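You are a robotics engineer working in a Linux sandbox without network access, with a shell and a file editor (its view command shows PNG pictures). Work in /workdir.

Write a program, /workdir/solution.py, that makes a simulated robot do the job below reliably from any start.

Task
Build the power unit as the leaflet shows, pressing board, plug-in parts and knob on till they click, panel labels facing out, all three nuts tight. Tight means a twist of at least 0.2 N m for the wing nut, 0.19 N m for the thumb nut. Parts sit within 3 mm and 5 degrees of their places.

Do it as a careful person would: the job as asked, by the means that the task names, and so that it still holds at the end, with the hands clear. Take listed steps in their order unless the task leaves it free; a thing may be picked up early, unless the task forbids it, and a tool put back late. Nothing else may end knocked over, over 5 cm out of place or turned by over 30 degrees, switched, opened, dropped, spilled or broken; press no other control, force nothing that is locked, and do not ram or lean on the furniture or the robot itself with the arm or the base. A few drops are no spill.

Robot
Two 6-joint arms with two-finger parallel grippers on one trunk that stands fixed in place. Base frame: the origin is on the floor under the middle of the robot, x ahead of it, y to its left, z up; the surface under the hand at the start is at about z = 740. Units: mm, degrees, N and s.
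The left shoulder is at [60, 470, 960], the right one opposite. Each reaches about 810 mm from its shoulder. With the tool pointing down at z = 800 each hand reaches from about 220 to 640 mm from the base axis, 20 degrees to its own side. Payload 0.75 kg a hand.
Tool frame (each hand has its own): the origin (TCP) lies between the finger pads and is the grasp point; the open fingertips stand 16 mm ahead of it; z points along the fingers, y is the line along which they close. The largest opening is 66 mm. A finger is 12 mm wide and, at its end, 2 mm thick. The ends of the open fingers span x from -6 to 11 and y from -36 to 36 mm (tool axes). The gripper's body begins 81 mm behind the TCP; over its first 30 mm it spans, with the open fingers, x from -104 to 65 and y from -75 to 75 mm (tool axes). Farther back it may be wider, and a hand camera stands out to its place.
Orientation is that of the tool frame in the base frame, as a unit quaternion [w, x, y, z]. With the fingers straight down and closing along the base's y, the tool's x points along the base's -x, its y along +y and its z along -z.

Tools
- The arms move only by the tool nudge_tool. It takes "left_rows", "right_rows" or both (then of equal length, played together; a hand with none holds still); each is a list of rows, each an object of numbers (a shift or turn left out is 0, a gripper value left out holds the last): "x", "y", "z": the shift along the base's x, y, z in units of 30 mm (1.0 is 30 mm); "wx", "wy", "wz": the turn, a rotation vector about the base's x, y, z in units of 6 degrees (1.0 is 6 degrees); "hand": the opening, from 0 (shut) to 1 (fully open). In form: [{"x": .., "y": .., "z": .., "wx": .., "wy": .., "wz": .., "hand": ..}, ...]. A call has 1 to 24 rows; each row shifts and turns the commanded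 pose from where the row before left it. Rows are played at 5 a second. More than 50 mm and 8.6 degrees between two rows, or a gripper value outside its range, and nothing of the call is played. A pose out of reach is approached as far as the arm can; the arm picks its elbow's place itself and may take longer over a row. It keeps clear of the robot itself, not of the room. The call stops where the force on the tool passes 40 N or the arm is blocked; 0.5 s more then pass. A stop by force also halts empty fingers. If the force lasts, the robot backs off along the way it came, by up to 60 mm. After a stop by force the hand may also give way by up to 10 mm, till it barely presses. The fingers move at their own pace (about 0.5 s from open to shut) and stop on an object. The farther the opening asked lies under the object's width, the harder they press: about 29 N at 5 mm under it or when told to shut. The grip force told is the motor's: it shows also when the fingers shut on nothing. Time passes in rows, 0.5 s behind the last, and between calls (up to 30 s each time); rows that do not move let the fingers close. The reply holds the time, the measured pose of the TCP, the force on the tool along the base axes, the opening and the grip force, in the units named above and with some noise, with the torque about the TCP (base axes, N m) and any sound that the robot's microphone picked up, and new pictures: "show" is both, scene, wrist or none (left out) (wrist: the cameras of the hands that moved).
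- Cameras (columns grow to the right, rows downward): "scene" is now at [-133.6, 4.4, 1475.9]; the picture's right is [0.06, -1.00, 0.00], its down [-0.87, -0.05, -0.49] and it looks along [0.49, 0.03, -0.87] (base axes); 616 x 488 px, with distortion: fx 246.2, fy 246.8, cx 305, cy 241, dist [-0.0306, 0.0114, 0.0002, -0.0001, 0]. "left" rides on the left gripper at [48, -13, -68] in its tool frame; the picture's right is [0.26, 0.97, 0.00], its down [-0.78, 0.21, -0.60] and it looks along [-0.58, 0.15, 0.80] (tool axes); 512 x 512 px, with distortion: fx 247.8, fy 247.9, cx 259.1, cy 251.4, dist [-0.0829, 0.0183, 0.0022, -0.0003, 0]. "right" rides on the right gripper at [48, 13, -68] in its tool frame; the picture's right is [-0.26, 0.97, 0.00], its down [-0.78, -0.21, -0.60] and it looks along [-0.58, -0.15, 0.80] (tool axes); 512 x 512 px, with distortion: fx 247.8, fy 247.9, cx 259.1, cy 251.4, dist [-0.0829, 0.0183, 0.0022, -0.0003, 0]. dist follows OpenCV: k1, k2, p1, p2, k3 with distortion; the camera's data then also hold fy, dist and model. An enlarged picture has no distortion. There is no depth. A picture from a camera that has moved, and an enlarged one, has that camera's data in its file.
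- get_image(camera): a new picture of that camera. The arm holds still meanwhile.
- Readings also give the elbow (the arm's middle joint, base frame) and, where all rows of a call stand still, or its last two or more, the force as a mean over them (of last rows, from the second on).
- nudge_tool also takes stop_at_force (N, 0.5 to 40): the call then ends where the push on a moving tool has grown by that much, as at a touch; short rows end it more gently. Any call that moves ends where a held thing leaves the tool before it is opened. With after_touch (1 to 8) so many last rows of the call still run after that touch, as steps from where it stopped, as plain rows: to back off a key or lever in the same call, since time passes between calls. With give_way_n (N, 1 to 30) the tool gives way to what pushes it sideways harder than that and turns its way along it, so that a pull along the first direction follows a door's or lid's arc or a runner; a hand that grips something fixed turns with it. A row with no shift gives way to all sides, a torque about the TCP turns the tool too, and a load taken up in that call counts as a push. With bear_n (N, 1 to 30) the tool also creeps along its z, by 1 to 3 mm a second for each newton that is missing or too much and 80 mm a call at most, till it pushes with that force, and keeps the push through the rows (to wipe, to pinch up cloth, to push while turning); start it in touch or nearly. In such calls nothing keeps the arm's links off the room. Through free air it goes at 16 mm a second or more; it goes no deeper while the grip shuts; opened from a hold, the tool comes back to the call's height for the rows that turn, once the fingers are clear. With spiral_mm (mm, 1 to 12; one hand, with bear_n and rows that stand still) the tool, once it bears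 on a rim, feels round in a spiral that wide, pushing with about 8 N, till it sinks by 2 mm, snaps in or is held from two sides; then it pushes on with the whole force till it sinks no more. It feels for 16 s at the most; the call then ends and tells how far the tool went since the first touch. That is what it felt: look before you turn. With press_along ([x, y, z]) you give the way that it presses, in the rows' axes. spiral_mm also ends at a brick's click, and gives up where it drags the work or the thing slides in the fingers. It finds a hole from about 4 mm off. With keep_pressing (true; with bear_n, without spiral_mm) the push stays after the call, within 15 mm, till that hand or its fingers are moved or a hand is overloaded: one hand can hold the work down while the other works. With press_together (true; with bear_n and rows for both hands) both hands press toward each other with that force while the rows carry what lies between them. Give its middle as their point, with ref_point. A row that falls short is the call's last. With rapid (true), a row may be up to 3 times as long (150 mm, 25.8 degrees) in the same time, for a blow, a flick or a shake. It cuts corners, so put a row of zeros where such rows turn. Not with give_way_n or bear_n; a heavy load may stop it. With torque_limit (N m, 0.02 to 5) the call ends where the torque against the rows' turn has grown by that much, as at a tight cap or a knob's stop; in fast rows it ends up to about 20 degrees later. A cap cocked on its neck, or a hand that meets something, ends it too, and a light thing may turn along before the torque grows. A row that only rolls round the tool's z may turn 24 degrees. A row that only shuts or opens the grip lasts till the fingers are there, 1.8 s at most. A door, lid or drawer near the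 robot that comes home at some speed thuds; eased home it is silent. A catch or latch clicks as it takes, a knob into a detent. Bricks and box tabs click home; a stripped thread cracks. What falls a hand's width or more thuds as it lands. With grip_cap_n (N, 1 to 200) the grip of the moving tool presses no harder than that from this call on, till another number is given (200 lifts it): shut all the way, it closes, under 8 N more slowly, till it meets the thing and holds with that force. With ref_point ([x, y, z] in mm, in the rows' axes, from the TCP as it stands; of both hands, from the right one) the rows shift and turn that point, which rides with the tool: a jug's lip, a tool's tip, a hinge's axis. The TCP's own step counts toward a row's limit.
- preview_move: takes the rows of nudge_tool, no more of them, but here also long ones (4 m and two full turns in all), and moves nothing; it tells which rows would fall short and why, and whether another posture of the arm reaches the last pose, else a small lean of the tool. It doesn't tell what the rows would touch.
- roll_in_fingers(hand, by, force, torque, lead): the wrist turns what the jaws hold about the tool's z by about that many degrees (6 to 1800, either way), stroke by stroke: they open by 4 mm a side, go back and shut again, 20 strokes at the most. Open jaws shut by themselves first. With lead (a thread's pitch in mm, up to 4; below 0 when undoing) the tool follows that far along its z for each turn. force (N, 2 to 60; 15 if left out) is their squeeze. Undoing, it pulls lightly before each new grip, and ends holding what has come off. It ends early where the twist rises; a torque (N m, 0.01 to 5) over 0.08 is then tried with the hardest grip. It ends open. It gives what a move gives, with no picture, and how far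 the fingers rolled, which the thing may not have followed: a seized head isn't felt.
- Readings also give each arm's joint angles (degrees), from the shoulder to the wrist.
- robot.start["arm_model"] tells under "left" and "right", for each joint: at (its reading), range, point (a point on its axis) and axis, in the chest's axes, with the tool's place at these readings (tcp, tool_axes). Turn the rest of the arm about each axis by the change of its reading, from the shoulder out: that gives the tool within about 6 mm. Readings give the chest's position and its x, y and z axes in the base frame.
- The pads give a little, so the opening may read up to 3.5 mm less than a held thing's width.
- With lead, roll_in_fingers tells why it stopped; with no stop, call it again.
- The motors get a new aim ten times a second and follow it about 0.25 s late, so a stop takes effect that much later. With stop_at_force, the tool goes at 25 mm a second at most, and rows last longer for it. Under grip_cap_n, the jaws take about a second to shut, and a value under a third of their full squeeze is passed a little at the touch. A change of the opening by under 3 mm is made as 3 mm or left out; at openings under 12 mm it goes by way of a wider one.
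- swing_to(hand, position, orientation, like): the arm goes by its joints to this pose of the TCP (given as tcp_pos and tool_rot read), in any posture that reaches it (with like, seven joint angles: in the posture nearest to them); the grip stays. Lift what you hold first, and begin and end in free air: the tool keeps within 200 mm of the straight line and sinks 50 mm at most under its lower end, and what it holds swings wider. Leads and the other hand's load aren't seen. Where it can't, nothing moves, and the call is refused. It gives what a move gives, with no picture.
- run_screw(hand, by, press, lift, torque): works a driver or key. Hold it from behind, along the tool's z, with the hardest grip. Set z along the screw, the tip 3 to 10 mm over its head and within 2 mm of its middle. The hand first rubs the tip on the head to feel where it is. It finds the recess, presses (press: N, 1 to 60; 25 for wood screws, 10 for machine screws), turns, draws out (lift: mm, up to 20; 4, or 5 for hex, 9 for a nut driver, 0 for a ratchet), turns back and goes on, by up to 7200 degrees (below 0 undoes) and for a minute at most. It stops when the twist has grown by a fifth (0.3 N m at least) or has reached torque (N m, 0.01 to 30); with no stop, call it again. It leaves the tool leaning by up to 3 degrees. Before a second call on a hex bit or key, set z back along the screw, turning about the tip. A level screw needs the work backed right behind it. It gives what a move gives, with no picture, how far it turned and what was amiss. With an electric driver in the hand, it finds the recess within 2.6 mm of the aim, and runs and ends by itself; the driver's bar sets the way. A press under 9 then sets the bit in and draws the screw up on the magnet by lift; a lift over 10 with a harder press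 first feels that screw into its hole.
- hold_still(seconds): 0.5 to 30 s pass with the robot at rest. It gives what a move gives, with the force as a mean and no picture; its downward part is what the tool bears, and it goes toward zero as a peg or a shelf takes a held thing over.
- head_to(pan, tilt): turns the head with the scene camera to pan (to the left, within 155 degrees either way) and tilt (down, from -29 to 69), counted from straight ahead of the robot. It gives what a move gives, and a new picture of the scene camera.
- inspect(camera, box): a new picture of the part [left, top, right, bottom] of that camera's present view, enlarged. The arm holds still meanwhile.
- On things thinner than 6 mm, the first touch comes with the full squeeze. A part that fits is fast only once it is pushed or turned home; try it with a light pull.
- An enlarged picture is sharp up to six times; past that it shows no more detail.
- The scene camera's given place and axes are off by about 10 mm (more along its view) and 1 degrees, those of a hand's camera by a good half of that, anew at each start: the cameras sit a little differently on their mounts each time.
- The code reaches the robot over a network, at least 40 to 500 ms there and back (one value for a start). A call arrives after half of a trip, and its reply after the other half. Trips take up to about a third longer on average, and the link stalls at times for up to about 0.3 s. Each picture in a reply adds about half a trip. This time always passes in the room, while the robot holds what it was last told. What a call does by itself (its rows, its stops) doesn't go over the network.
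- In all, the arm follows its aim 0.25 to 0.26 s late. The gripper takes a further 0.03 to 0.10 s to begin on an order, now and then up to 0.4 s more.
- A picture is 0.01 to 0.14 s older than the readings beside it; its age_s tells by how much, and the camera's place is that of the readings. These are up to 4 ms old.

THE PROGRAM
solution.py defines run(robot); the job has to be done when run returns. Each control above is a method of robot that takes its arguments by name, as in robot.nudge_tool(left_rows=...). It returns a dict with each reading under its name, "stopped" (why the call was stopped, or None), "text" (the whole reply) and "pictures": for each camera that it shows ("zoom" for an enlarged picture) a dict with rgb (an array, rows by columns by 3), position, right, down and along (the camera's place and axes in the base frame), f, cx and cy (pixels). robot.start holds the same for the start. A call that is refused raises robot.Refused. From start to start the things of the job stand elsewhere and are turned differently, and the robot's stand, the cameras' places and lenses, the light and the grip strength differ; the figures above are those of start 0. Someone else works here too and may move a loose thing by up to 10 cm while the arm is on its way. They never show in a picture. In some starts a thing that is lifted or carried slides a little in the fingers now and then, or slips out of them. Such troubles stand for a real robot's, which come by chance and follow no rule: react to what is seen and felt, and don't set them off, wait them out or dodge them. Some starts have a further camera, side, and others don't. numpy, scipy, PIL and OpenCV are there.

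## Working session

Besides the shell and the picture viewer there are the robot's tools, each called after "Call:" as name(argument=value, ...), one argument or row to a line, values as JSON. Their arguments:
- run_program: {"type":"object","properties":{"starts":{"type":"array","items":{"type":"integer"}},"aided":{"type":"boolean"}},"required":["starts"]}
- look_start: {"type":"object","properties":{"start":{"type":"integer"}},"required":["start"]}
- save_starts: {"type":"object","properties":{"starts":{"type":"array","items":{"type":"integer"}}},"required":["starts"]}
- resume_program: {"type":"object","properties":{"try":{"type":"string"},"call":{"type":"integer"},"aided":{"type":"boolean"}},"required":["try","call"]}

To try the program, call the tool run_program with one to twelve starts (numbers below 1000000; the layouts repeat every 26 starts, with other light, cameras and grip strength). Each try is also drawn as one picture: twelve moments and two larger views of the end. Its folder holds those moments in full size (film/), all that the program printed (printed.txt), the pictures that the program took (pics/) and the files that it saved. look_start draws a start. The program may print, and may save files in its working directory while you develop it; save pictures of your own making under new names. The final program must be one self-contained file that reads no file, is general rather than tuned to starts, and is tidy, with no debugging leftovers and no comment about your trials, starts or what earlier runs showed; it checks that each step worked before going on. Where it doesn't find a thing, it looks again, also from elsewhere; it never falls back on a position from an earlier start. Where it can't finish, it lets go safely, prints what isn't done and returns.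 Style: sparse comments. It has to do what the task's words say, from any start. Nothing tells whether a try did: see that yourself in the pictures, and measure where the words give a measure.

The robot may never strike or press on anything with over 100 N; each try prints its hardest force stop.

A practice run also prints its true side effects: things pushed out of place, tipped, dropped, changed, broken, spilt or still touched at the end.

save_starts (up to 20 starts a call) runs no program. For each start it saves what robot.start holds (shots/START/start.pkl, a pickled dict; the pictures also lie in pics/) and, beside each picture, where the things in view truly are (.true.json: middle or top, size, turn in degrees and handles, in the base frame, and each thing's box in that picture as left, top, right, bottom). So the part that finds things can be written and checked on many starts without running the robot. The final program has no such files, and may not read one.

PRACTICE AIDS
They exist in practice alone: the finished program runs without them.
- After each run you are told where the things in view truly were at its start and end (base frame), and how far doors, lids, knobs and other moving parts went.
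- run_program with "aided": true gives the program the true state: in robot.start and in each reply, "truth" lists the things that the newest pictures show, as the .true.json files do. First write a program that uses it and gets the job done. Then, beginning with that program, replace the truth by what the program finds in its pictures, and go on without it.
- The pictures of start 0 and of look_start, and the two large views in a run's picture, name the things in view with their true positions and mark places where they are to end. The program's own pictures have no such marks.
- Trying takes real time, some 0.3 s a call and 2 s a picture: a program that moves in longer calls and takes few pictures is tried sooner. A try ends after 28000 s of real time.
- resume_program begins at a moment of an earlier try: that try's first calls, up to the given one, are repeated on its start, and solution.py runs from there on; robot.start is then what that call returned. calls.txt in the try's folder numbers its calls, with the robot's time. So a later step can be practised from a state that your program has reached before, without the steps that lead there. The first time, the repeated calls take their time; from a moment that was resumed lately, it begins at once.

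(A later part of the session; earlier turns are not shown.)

```bash
cd /workdir && cat src/m_build.py src/n_job.py
```

```text
# ---------------------------------------------------------------- handling parts

AIM_SHIFTS = np.array([(0, 0, 0), (0, 0, 0), (-1.2, 0, 0), (1.2, 0, 0), (0, 1.2, 0), (0, -1.2, 0), (-2.4, 0, 0), (2.4, 0, 0)])


def slipping(twists, torque):
    """Whether the fingers have begun to slide round a nut that is tight."""
    return max(twists) > max(torque + 0.02, twists[-1] + 0.07) or sum(twist > torque - 0.02 for twist in twists) > 10


class Hands:
    def __init__(self, robot):
        self.arms = [Arm(robot, side) for side in SHOULDERS]
        self.world, self.load = World(self.arms), None

    def opening(self, T, width, relief, most):
        """The widest opening that leaves the fingers clear of the neighbours."""
        return next((min(width + room, OPENING) for room in range(most, 5, -2)
                     if relief.pinch(T, min(width + room, OPENING), True) < 0), width + 5)

    def hover(self, arm, T, relief, least, width=None):
        points = self.load.hull if self.load else np.zeros((0, 3))
        height = max(least, relief.lift(apply(T, np.vstack([hand_at(width or arm.width), points]))) + 12)
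        self.world.make_way(arm)
        arm.travel(arm.aloft(T, height, 3.5), relief, width, points)

    def take(self, arm, T, width, name):
        """Comes down from the hover to T and grips."""
        arm.slide(arm.aloft(T, arm.tool[2, 3] - T[2, 3] - 6, 1.5))
        arm.poise(T, PAD, 0.6)
        for _ in range(2):
            if arm.tool[2, 3] > T[2, 3] + 1.8:
                arm.close_in(T, PAD)
        log("at", offset(T, arm.tool) * U)  #D
        if arm.tool[2, 3] > T[2, 3] + 3:
            arm.kin.shunned.append(T)
            raise Trouble(f"the fingers do not get down round the {name}")
        arm.grip(0)
        log("grip", arm.width, arm.reply[arm.side + "_grasp_force"])  #D
        if arm.width < 0.35 * width - 0.5 or abs(arm.width + 1.2 - width) > 3.5:
            arm.grip(width + 10)
            raise Trouble(f"a poor grip on the {name}")

    def pick(self, thing, route):
        world = self.world
        for _ in range(4):
            cost, arm, approach, grasp, width = route.pick(thing.pose)
            if arm is None:
                raise Trouble(f"no way to grip the {thing.name} and bring it there")
            planned = thing.pose @ approach
            log("== pick", thing.name, cost, arm.side, width, np.arccos(-planned[2, 2] * 0.9999) / DEG)  #D
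            self.hover(arm, planned, world.relief(), 35, self.opening(planned, width, route.relief, thing.kind.room))
            if not world.sight(arm, thing, thing.kind.prior, 10):
                thing.lost = True
                raise Trouble(f"the {thing.name} is not where it was")
            if not thing.told:
                raise Trouble(f"the {thing.name} lies differently")
            if (abs(offset(planned, thing.pose @ approach)) < np.repeat((14, 12 * DEG), 3)).all():
                break
        else:
            raise Trouble(f"the {thing.name} is seen somewhere else each time")
        self.take(arm, thing.pose @ approach, width, thing.name)
        self.load, thing.fallen = Load(arm, thing, grasp, width), False
        arm.rise(max(route.relief.lift(apply(thing.pose, thing.kind.hull), True), 0) + 18, 8)
        self.check_load()

    def check_load(self, *views):
        if not self.load.held or not self.world.sight_held(self.load, *views):
            raise Trouble(f"the {self.load.thing.name} has slipped")

    def let_go(self, relief):
        load, arm = self.load, self.load.arm
        arm.relax()
        load.thing.pose, self.load = arm.tool @ load.pose, None
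        arm.grip(self.opening(arm.tool, max(load.width, arm.width), relief, min(load.thing.kind.room, 14)))
        arm.rise(36, 10)

    def set_down(self, pose, relief):
        load, arm = self.load, self.load.arm
        self.hover(arm, pose @ inv(load.pose), relief, 32)
        if not load.held:
            raise Trouble(f"the {load.thing.name} has slipped")
        load.thing.lost = not self.world.sight_held(load)
        T = pose @ inv(load.pose)
        if load.seen:
            arm.poise(raised(T, -2), PAD, 0)
        for _ in range(2):
            if arm.tool[2, 3] > T[2, 3] + 1.5:
                arm.sink([2.5] * 18)
        log("down", offset(T, arm.tool) * U)  #D
        if load.seen and arm.tool[2, 3] > T[2, 3] + 5:
            self.world.free[cells_of(apply(pose, load.thing.kind.hull))] = False
            raise Trouble(f"something is in the way of the {load.thing.name}")
        self.let_go(relief)
        load.thing.pose = pose

    def carry(self, thing, route):
        """Takes a thing by the route's stops, till it is held fit for the goal, which is returned."""
        for _ in range(6):
            if not self.load:
                self.pick(thing, route)
            cost, pose, there = route.put(self.load.arm, inv(self.load.pose), self.load.width)
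            log("put", cost, there, pose[:3, 3])  #D
            if not np.isfinite(cost):
                raise Trouble(f"no place for the {thing.name} as it is held")
            if there:
                return pose
            self.set_down(pose, route.relief)
            if not len(route.goals):
                return pose
        raise Trouble(f"the {thing.name} does not come to lie right in the hand")

    def aim(self, site, local, relief):
        """Holds the part over its site, ever anew and a little elsewhere. Yields its place as seen from there."""
        world, load, arm = self.world, self.load, self.load.arm
        host = world.named(site.host)
        marks = load.thing.kind.hull * (1, 1, 0) * (len(load.thing.kind.same) < YAWS and not site.torque)

        def seated():
            return host.pose @ local @ inv(load.pose)

        self.hover(arm, host.pose @ shift(site.shy) @ local @ inv(load.pose), relief, site.entry + 34)
        for change in AIM_SHIFTS[:2 if site.part == "lid" else None]:
            self.check_load(*(world.second_view(load) if "panel" in site.part else ()))
            if not world.sight_unit(arm, 8) and load.thing.shape.radius < 70:
                world.named("chassis").lost = True
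                raise Trouble("the unit is not where it was")
            if slack(arm.kin.rough_joints(seated())) < -4 * DEG:
                raise Trouble(f"the {site.part} has turned in the fingers")
            aside = shift(seated()[:3, :3] @ change * (1, 1, 0) + (site.entry + 2) * UP)
            for again in range(3):
                arm.poise(aside @ seated(), load.pose[:3, 3])
                if not again:
                    self.check_load()
                    world.sight_unit(arm)
                arm.close_in(aside @ seated(), load.pose[:3, 3])
                log("at", offset(aside @ seated() @ load.pose, arm.tool @ load.pose) * U)  #D
                if arm.miss(aside @ seated(), apply(load.pose, marks)) < 0.7 + 0.2 * again:
                    break
            yield host.pose @ local
            arm.slide(arm.aloft(seated(), site.entry + 34, 3), 8)
        raise Trouble(f"the {site.part} does not go in")

    def feed(self, place, snug):
        """Lowers the part towards its place, feeling its way; True if less than `snug` is left."""
        load, arm = self.load, self.load.arm
        for _ in range(12):
            long = max(load.height_over(place) - 16, 0)
            arm.sink([3, 3, 3, *[long / (long // 12 + 1)] * int(np.ceil(long / 12)), 3, 3, 3, 3, 3])
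            before = load.height_over(place)
            log("sunk", offset(place, arm.tool @ load.pose) * U)  #D
            if before < snug:
                return True
            arm.jiggle(min(2 * DEG, 1.5 / load.thing.shape.radius))
            log("wiggled", offset(place, arm.tool @ load.pose) * U)  #D
            if load.height_over(place) > before - 1.2:
                break
        return load.height_over(place) < snug

    def push(self, place, snug):
        """Pushes the held part in; False if that only tips it."""
        load, arm = self.load, self.load.arm
        for force in (8, 14, 20, 26):
            if not arm.clicked:
                arm.shove(force)
                log("push", force, offset(place, arm.tool @ load.pose) * U, np.array(arm.reply[arm.side + "_ft_force"]))  #D
            if not arm.clicked:
                self.check_load()
                if norm(offset(place, arm.tool @ load.pose)[3:5]) > 5 * DEG or load.height_over(place) > snug + 1.5:
                    arm.relax()
                    return False
        return True

    def insert(self, site, local, relief):
        """Puts the held part into its site and lets go."""
        self.load.arm.heard = ""
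        for k, place in enumerate(self.aim(site, local, relief)):
            snug = site.snug + 0.12 * k
            if self.feed(place, snug) and (not site.clicks or self.push(place, snug)) or self.load.arm.clicked:
                break
        self.let_go(relief)

    def press(self, arm, thing):
        """Presses on the part below with the fingertips, ever harder till it clicks."""
        top = apply(thing.pose, thing.kind.top)
        T = shift(top - apply(arm.tool, (PAD[0], 0, TIP))) @ arm.tool
        arm.slide(arm.aloft(T, 34, 2))
        arm.grip(6)
        arm.poise(T, PAD, 0.5)
        arm.sink([3] * 5)
        for force in (12, 18, 24, 29, 34):
            if not arm.clicked:
                arm.shove(force)
                log("press", force, offset(T, arm.tool) * U, np.array(arm.reply[arm.side + "_ft_force"]))  #D
        arm.relax()
        arm.rise(25, 10)
        arm.grip(50)

    def screw(self, nut, torque, relief):
        """Gives the nut one stroke, and returns the twists that were felt."""
        (width, upright), axis, chassis = NUT_GRIPS[nut.name], nut.pose[:3, 3], self.world.named("chassis")
        arm = self.world.nearest_arm(axis)
        T = max(plumb(nut.pose) @ nut.kind.same @ upright,
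                key=lambda T: len(arm.stroke(about(axis, rz(12 * DEG)) @ T, axis, relief)))
        self.hover(arm, T, relief, 33, 44)
        if not any(self.world.sight(arm, nut, spread(search / 2, 1, 1, 30), search) for search in (6, 20)):
            chassis.lost = True
            raise Missing(f"the {nut.name} is not seen on its thread")
        log("nut", (inv(chassis.pose) @ nut.pose)[:3, 3])  #D
        T = min(plumb(nut.pose) @ nut.kind.same @ upright, key=lambda T: norm(offset(arm.tool, T)[3:]))
        if norm(offset(arm.tool, T)[3:]) > 12 * DEG or arm.miss(T, PAD) > 14:
            return []
        arm.grip(width + 14)
        self.take(arm, T, width, nut.name)
        held, path = inv(arm.tool) @ nut.pose, arm.stroke(arm.tool, nut.pose[:3, 3], relief)[1:]
        twists, firm = [0.0], arm.width - 1.2
        while len(path) and arm.width > firm and twists[-1] < torque + 0.08 and not slipping(twists, torque):
            rows, path = np.split(path, [1 if max(twists[-3:]) > 0.12 or twists[-1] > 0.08 else 4])
            try:
                twists.append(arm.twist(rows))
            except Stopped:
                break
            log("twist", twists[-1], arm.width)  #D
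        arm.relax()
        nut.pose = shift(*(nut.pose - arm.tool @ held)[:2, 3], 0) @ arm.tool @ held
        arm.grip(width + 14)
        arm.rise(30, 10)
        return twists

    def drag(self, arm, T, move):
        """Pulls the unit along by the stud that the hand grips at T, just as hard as it takes."""
        chassis, way, force = self.world.named("chassis"), unit(move), 3.0
        local = inv(chassis.pose) @ T
        self.hover(arm, T, self.world.relief(), 40, 26)
        if not self.world.sight_unit(arm, 8):
            chassis.lost = True
            raise Trouble("the unit is not where it was")
        self.take(arm, chassis.pose @ local, 6, "stud")
        start, done, chassis.lost = arm.tool, 0.0, True
        for _ in range(70):
            before, ahead = arm.tool, shift(way * (done + 4)) @ start
            arm.play([arm.kin.joints(ahead)], push=[np.r_[force * way + (ahead - before)[:3, 3] * (0.15, 0.15, 0), 0, 0, 0]])
            step = (apply(arm.tool, PAD) - apply(before, PAD)) * (1, 1, 0)
            done, force = done + step @ way, np.clip(force + 0.25 * np.clip(6 - step @ way, -6, 5), 1.5, 24)
            chassis.pose = dragged(chassis.pose, apply(local, PAD), unit(step), norm(step))[-1]
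            log("drag", done, force, offset(shift(way * done) @ start, arm.tool) * U, arm.width)  #D
            if done > norm(move) - 4:
                break
        arm.relax()
        arm.grip(26)
        arm.rise(60, 12)
        chassis.lost = not self.world.sight_unit(arm, 25)


# ---------------------------------------------------------------- the job

TRIES = 10


class Job:
    def __init__(self, robot):
        self.robot, self.hands = robot, Hands(robot)
        self.world, self.sites = self.hands.world, list(STEPS)

    def persist(self, step, *about):
        for _ in range(TRIES):
            try:
                return step(*about)
            except (Trouble, self.robot.Refused) as trouble:
                log("!!! TROUBLE", trouble)  #D
                last = trouble
                self.recover()
        raise Trouble(last)

    def recover(self):
        """Gets the hands clear after a mishap."""
        load = self.hands.load
        for arm in self.hands.arms:
            if not arm.parked:
                with suppress(Stopped):
                    arm.relax()
                    if load and load.arm is arm:
                        load.thing.pose = arm.tool @ load.pose
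                        if not load.held:
                            load.thing.lost, load.thing.fallen, self.hands.load = True, True, None
                    elif arm.squeezing:
                        arm.grip(arm.width + 10)
                    points = np.vstack([hand_at(arm.width), *([load.hull] if load and load.arm is arm else [])])
                    lift = self.world.relief(load and load.thing).lift(apply(arm.tool, points)) + 20
                    if lift > 5:
                        arm.rise(min(lift, 90), 10)

    def refind(self, thing):
        """Makes sure that it is known where the thing is, and which way round."""
        if thing.lost:
            self.world.search(thing)
        if not thing.told and not self.world.tell_apart(thing):
            thing.lost = True
            raise Trouble(f"the {thing.name} is not where it was")

    def put_aside(self, things, footprint=np.zeros((0, 3))):
        for thing in things:
            log("== aside", thing.name)  #D
            if not self.hands.load:
                self.refind(thing)
            self.hands.carry(thing, self.world.route_aside(thing, footprint))

    def pull(self, pull):
        log("== pull", pull.arm.side, pull.move, [t.name for t in pull.blockers])  #D
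        self.put_aside(pull.blockers, posed(pull.poses, UNIT_OUTLINE))
        self.hands.drag(pull.arm, pull.tool, pull.move)
        self.refind(self.world.named("chassis"))

    def get_ready(self, thing):
        """Frees the hands where it can, finds what is lost, and draws the unit within reach for the next part."""
        world, chassis, load = self.world, self.world.named("chassis"), self.hands.load
        if load and (load.thing is not thing or world.has_room_for(load)):
            self.put_aside([load.thing])
        if thing.name in LARGE and not self.hands.load and not chassis.lost:
            world.check_unit()
        for other in (chassis, *world.things):
            if other.lost:
                self.refind(other)
        for _ in range(4):
            if not self.hands.load and world.overreach(chassis.pose, self.sites[:1])[0] > 0:
                for pull in islice(world.pulls(self.sites, False), 1):
                    self.pull(pull)

    def open_route(self, thing, site):
        """The part's route, once the other parts or the unit are out of its way."""
        for _ in range(4):
            route = self.world.route(thing, site)
            if self.hands.load or route.pick(thing.pose).arm:
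                return route
            blockers = self.world.blockers(thing, site)
            if blockers:
                self.put_aside(*blockers)
            else:
                self.pull(self.world.freeing_pull(thing, self.sites))
        raise Trouble(f"the {thing.name} has no way to its place")

    def place(self, site, thing):
        world, hands, host = self.world, self.hands, self.world.named(site.host)
        self.get_ready(thing)
        if not hands.load:
            self.refind(thing)
        route = self.open_route(thing, site)
        local, arm = inv(host.pose) @ hands.carry(thing, route), hands.load.arm
        hands.insert(site, local, route.relief)
        miss = self.misfit(arm, thing, host, local)
        if site.clicks and not arm.clicked and miss < 7:
            with suppress(Stopped):
                hands.press(arm, thing)
            miss = self.misfit(arm, thing, host, local)
        if not (site.clicks and arm.clicked) and miss > (1 if site.clicks else 8 if site.torque else 3):
            raise Trouble(f"the {thing.name} does not sit right")
        if thing.shape.radius > 70 and miss < 3:
            return moved(local, offset(local, inv(host.pose) @ thing.pose) * (1, 1, 0, 0, 0, 1))
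        return local

    def misfit(self, arm, thing, host, local):
        """How far the part under the hand is seen to be from its place, a degree of tilt counting 0.6 mm."""
        if "panel" in thing.name:
            near_side = max(self.world.sides(thing), key=lambda side: side @ (arm.shoulder[:3, 3] - thing.middle))
            self.world.face(thing.middle, 240, near_side, [arm])
        self.world.sight_unit(arm)
        if not self.world.sight(arm, thing, spread(2, 2, 3, 3), 4, host.pose @ local):
            return np.inf
        d = offset(host.pose @ local, thing.pose)
        log("check", d * U, arm.heard)  #D
        return max(norm(d[:3]), 0.6 * norm(d[3:5]) / DEG)

    def tighten(self, site, nut):
        """Screws the nut down; False if it turns out not to be on its thread."""
        host, twists = self.world.named(site.host), [0.0]
        for _ in range(2):
            self.get_ready(nut)
            nut.pose = shift(*(host.pose @ site.pose - nut.pose)[:2, 3], 0) @ nut.pose
            with suppress(Missing):
                for _ in range(25):
                    twists += self.hands.screw(nut, site.torque, self.world.relief(nut))
                    host.pose = shift(*(nut.pose - host.pose @ site.pose)[:2, 3], 0) @ host.pose
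                    if max(twists) > site.torque + 0.04 or sum(twist > site.torque for twist in twists) > 3:
                        return True
                raise Trouble(f"the {nut.name} does not get tight")
        nut.lost = nut.fallen = True
        return False

    def build(self, site):
        host = self.world.named(site.host)
        thing = min((thing for thing in self.world.things if thing.name == site.part and not thing.host),
                    key=lambda thing: norm(thing.middle - host.middle))
        for _ in range(4):
            local = self.persist(self.place, site, thing)
            if not site.torque or self.persist(self.tighten, site, thing):
                turned = site.pose @ rz(heading((inv(host.pose) @ thing.pose)[:, 0]))
                thing.host, thing.local = host, turned if site.torque else local
                return
        raise Trouble(f"the {thing.name} does not stay on its thread")

    def work(self):
        self.persist(self.world.survey)
        while self.sites:
            checkpoint(self)  #D
            self.build(self.sites[0])
            del self.sites[0]

    def retire(self):
        if self.hands.load:
            self.put_aside([self.hands.load.thing])
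        self.world.make_way(None)


def run(robot):
    job = Job(robot)
    try:
        job.work()
    except Trouble as trouble:
        print(f"Stopped, because {trouble}. Not done:", ", ".join(site.part for site in job.sites))
    try:
        job.persist(job.retire)
    except Trouble as trouble:
        print(f"The hands are not parked, because {trouble}.")
```

```bash
cd /workdir && cat src/k_world.py
```

```text
# ---------------------------------------------------------------- what is where

LOOKOUTS = {
    "left": [(-55, 5, 95, 0, 85, -65), (-25, 15, 85, -5, 100, -15), (-30, 20, 85, 10, 55, -35),
             (-60, 50, 45, 20, 100, -120), (-5, 5, 120, -60, 45, -100), (20, 10, 90, -5, 60, -145),
             (30, -5, 95, 0, 65, -140), (10, 20, 100, -10, 90, 5), (15, 15, 80, 5, 105, 25),
             (10, -5, 120, 30, 60, 85), (5, 15, 90, 25, 75, 115), (-30, 10, 110, 45, 55, 130),
             (-50, 0, 125, 50, 35, 60), (-55, 45, 50, 25, 80, 90)],
    "right": [(25, 20, 80, 10, 95, 40), (55, 5, 90, 10, 70, 135), (35, 10, 115, 40, 50, 115),
              (-15, 5, 115, 50, 55, 65), (45, 20, 70, -15, 105, -90), (55, 45, 55, -30, 75, -75),
              (50, 20, 95, -40, 40, -90), (50, 35, 60, -30, 70, -150), (45, 5, 115, -35, 60, -160),
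              (30, 15, 80, -15, 65, -155), (25, 10, 90, -35, 65, -150)]}
STOCK = {"rack": [("front panel", shift(0, -20, 4)), ("rear panel", shift(0, 20, 4))],
         "fuse holder": [("fuse", shift(0, -18, 8)), ("fuse", shift(0, 18, 8))]}
LANDMARKS = ["lid", "board", "chassis", "seat"]
LARGE = ["lid", "board"]
SUNDRIES = ["rack", "fuse holder", "transformer", "relay", "capacitor", "capacitor", "terminal block", "knob",
            "choke", "thumb nut", "thumb nut", "disc", "fan", "heat sink", "wing nut"]
GIVE = np.array([(1, 0.3, 0.7, 1, 2, 1), (4, 0.4, 5, 1.5, 8, 1.5), (5, 1.5, 5, 8, 12, 8)]) * np.repeat((1, DEG), 3)
SWINGS = [(0, a, 0) for a in (0, -6, 6, -15, 15, -30, 30)]
SKEWS = [(0, a, 0) for a in (-60, -45, 45, 60)] + [(x, 0, z) for x, z in product((0, -12, 12), repeat=2)]
STUDS = [shift(-126, 0, 70), shift(126, 0, 70)]
UNIT_OUTLINE = np.vstack([np.linspace((*a, 0), (*b, 0), 24) for corners in (rect(268, 164), rect(64, 28, 70, -96))
                          for a, b in zip(corners, np.roll(corners, 1, 0))])


def joined(bodies):
    return Shape([s.at(T) for shape, T in bodies for s in shape.solids])


def level(T):
    return shift(*T[:2, 3], BENCH) @ rz(heading(T[:, 0]))


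def fit_any_way(views, kind, pose, others):
    """The fit of a part near this pose that may lie on any side, or lean on something."""
    shape, best = kind.shape, Fit(pose)
    for tilt in (1.5, 12, 12):
        if tilt < 5:
            starts = [T @ twin for T in kind.lookalikes(pose, True) for twin in kind.twins[:2]]
        else:
            middle = apply(best.pose, shape.middle)
            starts = [about(middle, turn(spin)) @ best.pose for spin in Rotation.random(160, random_state=len(starts)).as_rotvec()]
        prior = spread(6, 1 + tilt / 2, tilt, 15)
        rough = sorted((fit(views, shape, T, prior, others, catch=5, count=120) for T in starts), key=lambda f: -f.score)
        for T in [best.pose, *[f.pose @ twin for f in rough[:8] for twin in kind.twins]]:
            f = fit(views, shape, T, prior, others, count=400)
            f.score = np.sqrt(f.score * agreement(views, shape, f.pose, others))
            best = f if f.score > best.score + tilt / 1000 else best
        if best.score > 0.66:
            break
    return best


def fit_leaning(views, shape, T, others):
    """The fit of a large part near this pose that may lie aslant on something."""
    middle = apply(T, shape.middle)
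    views = sorted(views, key=lambda view: -view.scale(middle) * view.inside(view.project(middle), 1))[:6]
    for catch in (25, 15, 6):
        f = fit(views, shape, T, spread(15, 10, 10, 8), others, catch=catch, count=250)
        T = f.pose
    f.score = float(np.sqrt(f.score * agreement(views, shape, T, others)))
    return f


class World:
    """What is where, as far as the hand cameras have shown it."""

    def __init__(self, arms):
        self.arms, self.things, self.leaflet, self.free = arms, [], None, None

    def named(self, name):
        return next(thing for thing in self.things if thing.name == name)

    def nearest_arm(self, point):
        return min(self.arms, key=lambda arm: norm(arm.shoulder[:3, 3] - point))

    def bodies(self, *without):
        return [(thing.shape, thing.pose) for thing in self.things if thing not in without]

    def relief(self, *without):
        room = [(ROBOT, shift(0, 0, BENCH))] + ([] if self.leaflet is None else [(LEAFLET_STAIRS, self.leaflet)])
        return Relief(room + self.bodies(*without))

    def look_around(self, change=0):
        views = []
        for arm in self.arms:
            for k, q in enumerate(LOOKOUTS[arm.side]):
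                arm.swing(np.add(q, change) * DEG, (66, 66, 45, 66, 20)[k % 5])
                views.append(arm.picture())
            arm.swing(PARK)
        return views

    def finder(self, views, *without):
        finder = Finder(views)
        if self.leaflet is not None:
            finder.explain(SHAPES["leaflet"], self.leaflet, wholly=True)
        for body in self.bodies(*without):
            finder.explain(*body)
        return finder

    def learn(self, views):
        """Finds the arms' errors."""
        for arm in self.arms:
            own = [view for view in views if view.arm is arm]
            find_mount(arm, own)
            arm.bench_tint = find_bench_tint([arm.locate(view) for view in own])
        matches = match_features(views)
        calibrate(self.arms, views, matches, (8, 6, 4, 3, 2, 1, 0.5, 0.3, 0.2, 0.15, 0.15))
        self.leaflet, self.things = find_leaflet(views, matches), []
        self.recognise(views, LANDMARKS)
        sightings = [sightings_of(views, thing.shape, thing.pose, self.bodies(thing)) for thing in self.things]
        calibrate(self.arms, views, matches, (0.2, 0.15, 0.15, 0.15), sightings)
        self.leaflet, self.things = find_leaflet(views, matches), []

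    def recognise(self, views, names, least=0.5):
        """Adds the named things that the views show, and returns the names of the others."""
        finder, missing = self.finder(views), []
        top, open_top = finder.bench()
        for name in names:
            stock = STOCK.get(name, [])
            shape = joined([(SHAPES[part], T) for part, T in [(name, np.eye(4)), *stock]])
            covered = finder.covered()
            area = grown(top, -2) & ~grown(covered, 2) if name == "wing nut" else grown(top, 1) & ~covered
            if shape.radius < 50:
                bulky = grown(grown(~grown(open_top | covered, 1) & ~(finder.bare & grown(open_top, 4)), -9), 13)
                area &= ~bulky | (finder.CELLS[..., 0] < 550)
            fits = finder.find(shape, KINDS[name].lying, area & within_reach(finder.CELLS, 740))
            note(name[:5] + " " + "/".join("%.0f" % (100 * f.score) for f in fits[:2]))  #D
            if fits and fits[0].score > least:
                finder.explain(shape, fits[0].pose)
                self.things += [Thing(name, fits[0].pose), *[Thing(part, fits[0].pose @ T) for part, T in stock]]
            else:
                missing.append(name)
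            for view in views:
                view.blurred = {}
        self.free = top & (finder.bare | grown(finder.covered(), 5))
        return missing

    def survey(self):
        for arm in reversed(self.arms):
            arm.swing(PARK)
        views = []
        for change, least in ((0, 0.5), ((6, -3, 0, 0, 0, 15), 0.43), ((-6, -3, 0, 0, 0, -10), 0.35)):
            views = views[::2] + self.look_around(change)
            self.learn(views)
            missing = self.recognise(views, LANDMARKS + SUNDRIES, least)
            if not missing:
                return
        raise Trouble("not found: " + ", ".join(missing))

    def make_way(self, arm):
        """Parks the other arm."""
        for other in self.arms:
            if other is not arm and not other.parked:
                other.travel(other.kin.tool(PARK), self.relief())

    def face(self, point, distance, direction, arms):
        """Takes a camera to where it has the point in free view, from about that direction."""
        relief, options = self.relief(), []
        turns = np.array([rz(yaw * DEG) @ ry(lean * DEG) @ DOWN for yaw in range(0, 360, 15) for lean in range(-30, 30, 10)])
        for arm, far in product(arms, (1, 1.4, 2)):
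            tools = shift(point) @ turns @ shift(-apply(arm.kin.eye, far * distance * unit(np.array([0, -0.25, 1]))))
            cost = (arm.kin.strain(tools) + 4 * (1 - unit((tools @ arm.kin.eye)[:, :3, 3] - point) @ unit(direction))
                    + 0.6 * far + 0.1 * abs(arm.kin.rough_joints(tools) - arm.q).max(1))
            cost[relief.pinch(tools, OPENING) > -25] = np.inf
            options.append((cost.min(), arm, tools[cost.argmin()]))
        cost, arm, T = min(options, key=lambda option: option[0])
        if not np.isfinite(cost):
            raise Trouble("no camera gets there")
        self.make_way(arm)
        arm.travel(T, relief, OPENING)
        return arm

    def directions(self, point, count):
        """Directions to look from, the first from the nearest shoulder."""
        first = heading(self.nearest_arm(point).shoulder[:3, 3] - point)
        return [np.array([np.cos(a), np.sin(a), 1.3]) for a in first + np.array([0, 100, -100, 180, 50, -50])[:count] * DEG]

    def sides(self, thing):
        """The same for a thing; a panel is looked at from its label first."""
        if "panel" not in thing.name:
            return self.directions(thing.middle, 5)
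        label = thing.pose[:3, 1] * (1 if "rear" in thing.name else -1)
        return [label + 1.3 * UP, 1.3 * UP - label]

    def sight(self, arm, thing, prior, search, *seats):
        """Looks closely at a thing; True, and its pose is renewed, if it is about where it should be."""
        view, others = arm.close_view(apply(thing.pose, thing.shape.corners), search + 5), self.bodies(thing)
        f = max((fit(view, thing.shape, T, prior, others, reach) for T in (thing.pose, *seats) for reach in (search, 0)),
                key=lambda f: f.score)
        if thing.shape.radius < 50 and (f.score < (0.45 if seats else 0.6) or not thing.told):
            tries = [fit(view, thing.shape, T, prior, others, 5, count=200) for T in thing.kind.lookalikes(f.pose)]
            for rough in sorted(tries, key=lambda f: -f.score)[:3]:
                other = fit(view, thing.shape, rough.pose, prior, others)
                if other.score > f.score + 0.04:
                    f = other
            f.pose = min(f.pose @ thing.kind.twins, key=lambda T: norm(offset(thing.pose, T)[3:]))
            if norm(offset(thing.pose, f.pose)[3:]) > 25 * DEG:
                thing.votes[:] = 0
        for seat in seats:
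            seated = fit(view, thing.shape, seat, spread(0.3, 0.2, 0.2, 0.4), others, catch=1.5)
            f = seated if seated.score > f.score - 0.06 else f
        colours = agreement([view], thing.shape, f.pose, others)
        log("sight", thing.name, f.score, colours, f.count, offset(thing.pose, f.pose) * U)  #D
        snap(view, [(thing.shape, f.pose)], others, thing.name)  #D
        if f.score < 0.42 or f.score * colours < 0.2:
            return False
        thing.pose = f.pose
        if not thing.told:
            thing.vote(evidence(view, thing.shape, [f.pose @ twin for twin in thing.kind.twins], others))
            log("votes", thing.votes)  #D
        return True

    def tell_apart(self, thing):
        """Looks at a thing from several sides, till it is clear which way round it is."""
        for direction in self.sides(thing):
            if thing.told:
                break
            arm = self.face(thing.middle, 140 + thing.shape.radius, direction, self.arms)
            if not self.sight(arm, thing, thing.kind.prior, 10):
                return False
        thing.votes[0] = max(thing.votes[0], DECISIVE)
        return True

    def second_view(self, load):
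        """The other hand's picture of a held panel, whose own camera sees little more than its edge."""
        arm, thing, relief = load.arm, load.thing, self.relief(load.thing)
        other, back = next(other for other in self.arms if other is not arm), arm.tool
        tools = np.array([about(apply(back, PAD), rz(yaw * DEG)) @ back for yaw in range(-90, 91, 15)])
        facing = abs(tools[:, :3, 1] @ unit((other.shoulder - back)[:3, 3]))
        arm.travel(tools[np.argmax(facing - arm.kin.strain(tools) - 0.3 * abs(arm.kin.rough_joints(tools) - arm.q).max(1))],
                   relief, None, load.hull)
        other.watch(arm.tool[:3, 3])
        fingers, T = joined(finger_bodies(np.eye(4), arm.width)), arm.tool @ load.pose
        view = other.close_view(np.vstack([apply(T, thing.shape.corners), apply(arm.tool, fingers.corners)]), 22)
        f = fit(view, fingers, arm.tool, spread(5, 5, 0.4, 0.4), [(thing.shape, T)], search=18)
        log("fingers", f.score, f.count, offset(arm.tool, f.pose) * U)  #D
        snap(view, [(fingers, f.pose)], [], "fingers")  #D
        arm.travel(back, relief, None, load.hull)
        view.pose, view.hand = arm.tool @ inv(f.pose) @ view.pose, [(fingers, arm.tool)]
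        return [view] if f.score > 0.4 else []

    def sight_held(self, load, *more):
        """Renews a thing's place in the fingers."""
        arm, thing = load.arm, load.thing
        view = arm.close_view(apply(arm.tool @ load.pose, thing.shape.corners), 9)
        T, pad, others = view.tool @ load.pose, apply(view.tool, PAD), self.bodies(thing)
        lever = np.eye(6)
        lever[:3, 3:] = skew(pad - T[:3, 3])
        lever = lever @ np.kron(np.eye(2), view.tool[:3, :3])
        roll = thing.kind.rolls * 4 * DEG * np.r_[0, 0, 0, T[:3, 2]]
        firm, slid, askew = (np.linalg.inv(lever @ np.diag(give ** 2) @ lever.T + np.outer(roll, roll)) for give in GIVE)
        f = max((fit([*more, view], thing.shape, view.tool @ load.taken, firm * (1 if len(thing.kind.rests) else 9), others,
                     start=T @ rz(a * DEG)) for a in (0, -7, 7)[:1 + 2 * thing.kind.rolls]), key=lambda f: f.score)
        for prior, swings, poor, gain in ((slid, SWINGS, 1 if more else max(0.9 * load.score, 0.5), -0.02 if more else 0.06),
                                          (askew, [*SKEWS, *np.outer((-24, -12, 12, 24), view.tool[2, :3])], 0.45, 0.12)):
            if f.score < poor:
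                other = max((fit([*more, view], thing.shape, about(pad, turn(view.tool[:3, :3] @ swing * DEG)) @ T, prior,
                                 others, search=11) for swing in swings), key=lambda f: f.score)
                if other.score > max(f.score + gain, 0.35):
                    f, load.taken = other, inv(view.tool) @ other.pose
                    log("anchor", offset(load.pose, load.taken) * U)  #D
        log("held", f.score, f.count, offset(load.pose, inv(view.tool) @ f.pose) * U, arm.width)  #D
        [snap(v, [(thing.shape, f.pose)], others, "held") for v in (*more, view)]  #D
        load.seen = f.score > 0.35
        if load.seen:
            load.pose, load.score = inv(view.tool) @ f.pose, 0 if more else f.score
        thing.pose = arm.tool @ load.pose
        return load.seen

    def sight_unit(self, arm, search=0.0):
        """Renews the unit's pose as this camera sees it; False if too little of it is seen where it should be."""
        chassis, view = self.named("chassis"), arm.picture()
        frame = [thing for thing in self.things if thing is chassis or thing.host and thing.name in ("board", "lid")]
        shape, others = joined([(thing.shape, inv(chassis.pose) @ thing.pose) for thing in frame]), self.bodies(*frame)
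        prior, yaws = (spread(12, 2, 0.4, 6), (0, -3, 3, -6, 6)) if search > 10 else (spread(2, 2, 0.4, 0.7), [0])
        starts = [about(apply(arm.tool, PAD), rz(yaw * DEG)) @ chassis.pose for yaw in yaws]
        f = max((fit(view, shape, level(T), prior, others, reach, 2.5, start=T) for T, reach in product(starts, {0, search})),
                key=lambda f: f.score)
        log("unit", f.score, f.count, offset(chassis.pose, f.pose) * U)  #D
        snap(view, [(shape, f.pose)], others, "unit")  #D
        if f.score > 0.45 and f.count > 60:
            chassis.pose = f.pose
            return True
        return False

    def check_unit(self):
        """Looks at the whole unit from above."""
        chassis = self.named("chassis")
        arm = self.face(chassis.middle, 230, UP, [self.nearest_arm(chassis.middle)])
        chassis.lost = not self.sight_unit(arm, 8)

    def slots(self, thing):
        """The places in which a panel can stand."""
        places = [("rack", T) for _, T in STOCK["rack"]] + [(site.host, site.pose) for site in STEPS if "panel" in site.part]
        return [min(self.named(host).pose @ T @ shift(x, 0, 0) @ thing.kind.twins, key=lambda T: norm(offset(thing.pose, T)[3:]))
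                for (host, T), x in product(places, (0, -20, 20))]

    def candidates(self, thing, views, near):
        """Fits of a lost thing in the cells near, the best first."""
        whole = [other for other in self.things if other is thing or thing.name == "chassis" and other.host]
        shape = joined([(other.shape, inv(thing.pose) @ other.pose) for other in whole])
        finder, heights = self.finder(views, *whole), self.relief(*whole).height(Finder.CELLS, True)
        if "panel" in thing.name:
            fits = [finder.refine(shape, T, spread(3, 0.4, 5, 2)) for T in self.slots(thing)]
        else:
            fits = finder.find(shape, thing.kind.rests, near & grown(grown(self.free, 8), -10) & ~finder.covered())
        large = thing.name in LARGE
        for floor in (6, 13, 30, 70, 82)[:4 + large] if thing.fallen and (large or not fits or fits[0].score < 0.66) else ():
            area = near & grown(grown(abs(heights - floor) < 0.3 * floor + 3, -1), 4)
            fits += finder.find(shape, [raised(rest, floor) for rest in thing.kind.rests], area)
        if thing.fallen and large:
            starts = [f.pose for f in fits] + [raised(thing.pose, -fall) for fall in range(0, 130, 15)]
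            best = max((fit_leaning(views, shape, T, finder.known) for T in starts), key=lambda f: f.score)
            fits = [fit_leaning(views, shape, best.pose @ shift(x, 0, 0), finder.known) for x in range(-60, 61, 15)]
        log("search", thing.name, [(round(f.score, 2), *map(round, apply(f.pose, shape.middle))) for f in fits])  #D
        return sorted(fits, key=lambda f: -f.score)

    def examine(self, thing, pose):
        """Settles how a small part lies that is about at this pose, from close views all round."""
        shape, middle = thing.shape, apply(pose, thing.shape.middle)
        views = [self.face(middle, 150 + shape.radius, direction, self.arms).close_view(apply(pose, shape.corners), 30)
                 for direction in self.directions(middle, 4)]
        f = fit_any_way(views, thing.kind, pose, self.bodies(thing))
        f.pose = thing.kind.settled(f.pose)
        log("examine", thing.name, f.score, apply(f.pose, shape.middle), f.pose[2, :3] * 10)  #D
        [snap(view, [(shape, f.pose)], self.bodies(thing), "examine") for view in views]  #D
        return f

    def search(self, thing):
        """Finds a thing again that is not where it was: nearby first, then anywhere."""
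        last, views, radius = np.r_[thing.middle[:2], BENCH + 10], [], thing.shape.radius
        directions, best = self.directions(last, 6), Fit(thing.pose)
        for looks, reach, least in ((directions[:3], 150, 0.55), (directions[3:], 250, 0.52), ([], 2000, 0.42)):
            views += [self.face(last, 270 + radius, direction, self.arms).picture() for direction in looks]
            if not looks:
                self.make_way(None)
                views += self.look_around()
            near = (norm(Finder.CELLS - last[:2], axis=2) < reach) & within_reach(Finder.CELLS, 760)
            for f in self.candidates(thing, views, near)[:3]:
                if radius < 50 and f.score > least - 0.2:
                    f = self.examine(thing, f.pose)
                best = max(best, f, key=lambda f: f.score)
                if best.score > 0.55:
                    break
            if best.score > least:
                thing.pose, thing.votes, thing.lost = best.pose, 0 * thing.votes, False
                return
        raise Trouble(f"the {thing.name} is not to be found")

    def loose(self, *without):
        """The small parts that lie on the bench."""
        return [thing for thing in self.things
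                if not thing.host and thing.shape.radius < 45 and thing.name != "fuse" and thing not in without]

    def route(self, thing, site, crowd=()):
        kind, goal = thing.kind, self.named(site.host).pose @ site.pose
        route = Route(self.arms, kind, self.relief(thing, *crowd), goal @ (ANY_TURN if site.torque else kind.same))
        if len(kind.rests):
            halfway = [rest for rest in kind.rests if abs(rest[2, 2]) < 0.5 and thing.pose[2, 2] < -0.2]
            route.add_stops(self.free, [np.eye(4), *halfway, *thing.as_it_lies], [thing.middle, goal[:3, 3]], crowd)
        return route

    def route_aside(self, thing, footprint=np.zeros((0, 3))):
        route, taken = Route(self.arms, thing.kind, self.relief(thing), np.zeros((0, 4, 4))), np.zeros_like(self.free)
        taken[cells_of(footprint)] = True
        route.add_stops(self.free & ~grown(taken, 8), thing.as_it_lies or [np.eye(4)], [thing.middle])
        return route

    def has_room_for(self, load):
        return (len(load.thing.kind.rests) and
                self.route_aside(load.thing).put(load.arm, inv(load.pose), load.width)[0] < np.inf)

    def blockers(self, thing, site):
        """The parts that leave this one no route, and the ground that it needs; None if they are not to blame."""
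        crowd, poses = self.loose(thing), [thing.pose]
        route = self.route(thing, site, crowd)
        while len(poses) < 5:
            pick = route.pick(poses[-1])
            if pick.arm is None:
                return None
            _, pose, there = route.put(pick.arm, pick.grasp, pick.width)
            if there:
                break
            poses.append(pose)
        ground = posed(np.array(poses), thing.kind.hull)
        blockers = list(compress(crowd, meets(ground[1:], crowd).any(1)))
        return blockers or sorted(crowd, key=lambda other: norm(other.middle - thing.middle))[:1], ground

    def route_cost(self, thing, site, pose):
        """What the part's route would cost with the unit at that pose."""
        chassis = self.named("chassis")
        now, chassis.pose = chassis.pose, pose
        cost, chassis.pose = self.route(thing, site, self.loose(thing)).pick(thing.pose).cost, now
        return cost

    def overreach(self, poses, sites):
        """By how far the sites are out of easy reach, with the unit at each of the poses."""
        excess = []
        for site in sites:
            place = next((step.pose for step in STEPS if step.part == site.host), np.eye(4)) @ site.pose
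            part = self.named(site.part)
            shoulders = sorted(SHOULDERS.values(), key=lambda at: norm(at - part.middle))[:1 + (part.shape.radius < 110)]
            excess.append(np.min([norm((poses @ place)[..., :2, 3] - at[:2], axis=-1) for at in shoulders], 0) - site.reach)
        return np.array(excess)

    def pulls(self, sites, any_way):
        """The pulls on a stud that there is room for, those first that bring the sites best within reach."""
        chassis, crowd, options = self.named("chassis"), self.loose(), []
        fixed = self.relief(chassis, *crowd, *[thing for thing in self.things if thing.host])
        room = room_in(self.free & (fixed.height(Finder.CELLS, True) == 0))
        weights = np.array([10] + [1.5 if site.torque else 0.4 for site in sites[1:]])
        for stud, way in product(STUDS, ANY_TURN[:, :3, 0]):
            poses = dragged(level(chassis.pose), stud[:3, 3], way, 180)
            ground, steps = posed(poses, UNIT_OUTLINE), np.arange(len(poses))
            gaps, met = room[cells_of(ground)].min(1), np.maximum.accumulate(meets(ground, crowd), axis=1)
            met &= np.array([[gaps_to[1:].min() < gaps_to[0] + 1] for gaps_to in
                             (norm((ground - thing.middle)[..., :2], axis=-1).min(1) for thing in crowd)], bool).reshape(-1, 1)
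            want = weights @ np.maximum(self.overreach(poses, sites) + 25, 0)
            cost = want + 50 * met.sum(0) + 3 * steps
            useful = (np.minimum.accumulate(gaps) >= min(14, gaps[0] - 1)) & (steps % 4 == 3 if any_way else want < want[0] - 50)
            options += [(cost[k], stud, 10 * k * way, met[:, k], poses[:k + 1]) for k in steps[useful]]
        kind, relief = KINDS["stud"], self.relief()
        grasps = (kind.same[:, None] @ kind.grasps).reshape(-1, 4, 4)
        holds = grasp_costs(self.arms, relief, chassis.pose @ STUDS, grasps, np.full(len(grasps), 16), True)
        for cost, stud, move, met, poses in sorted(options, key=lambda option: option[0]):
            tools = chassis.pose @ stud @ grasps
            strain = holds[int(stud is STUDS[1])] + [arm.kin.strain(shift(move) @ tools) for arm in self.arms]
            a, g = np.unravel_index(strain.argmin(), strain.shape)
            if strain.min() < 2.5:
                yield Pull(cost, self.arms[a], tools[g], move, list(compress(crowd, met)), poses)

    def freeing_pull(self, thing, sites):
        """The pull that best gives a route to a part that has none."""
        options = [(pull.cost + 80 * self.route_cost(thing, sites[0], pull.poses[-1]), pull)
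                   for pull in islice(self.pulls(sites, True), 90) if thing not in pull.blockers]
        cost, pull = min(options, key=lambda option: option[0], default=(np.inf, None))
        log("freeing", len(options), sum(np.isfinite(o[0]) for o in options), cost)  #D
        if not np.isfinite(cost):
            raise Trouble(f"the {thing.name} or its place is out of reach")
        return pull
```

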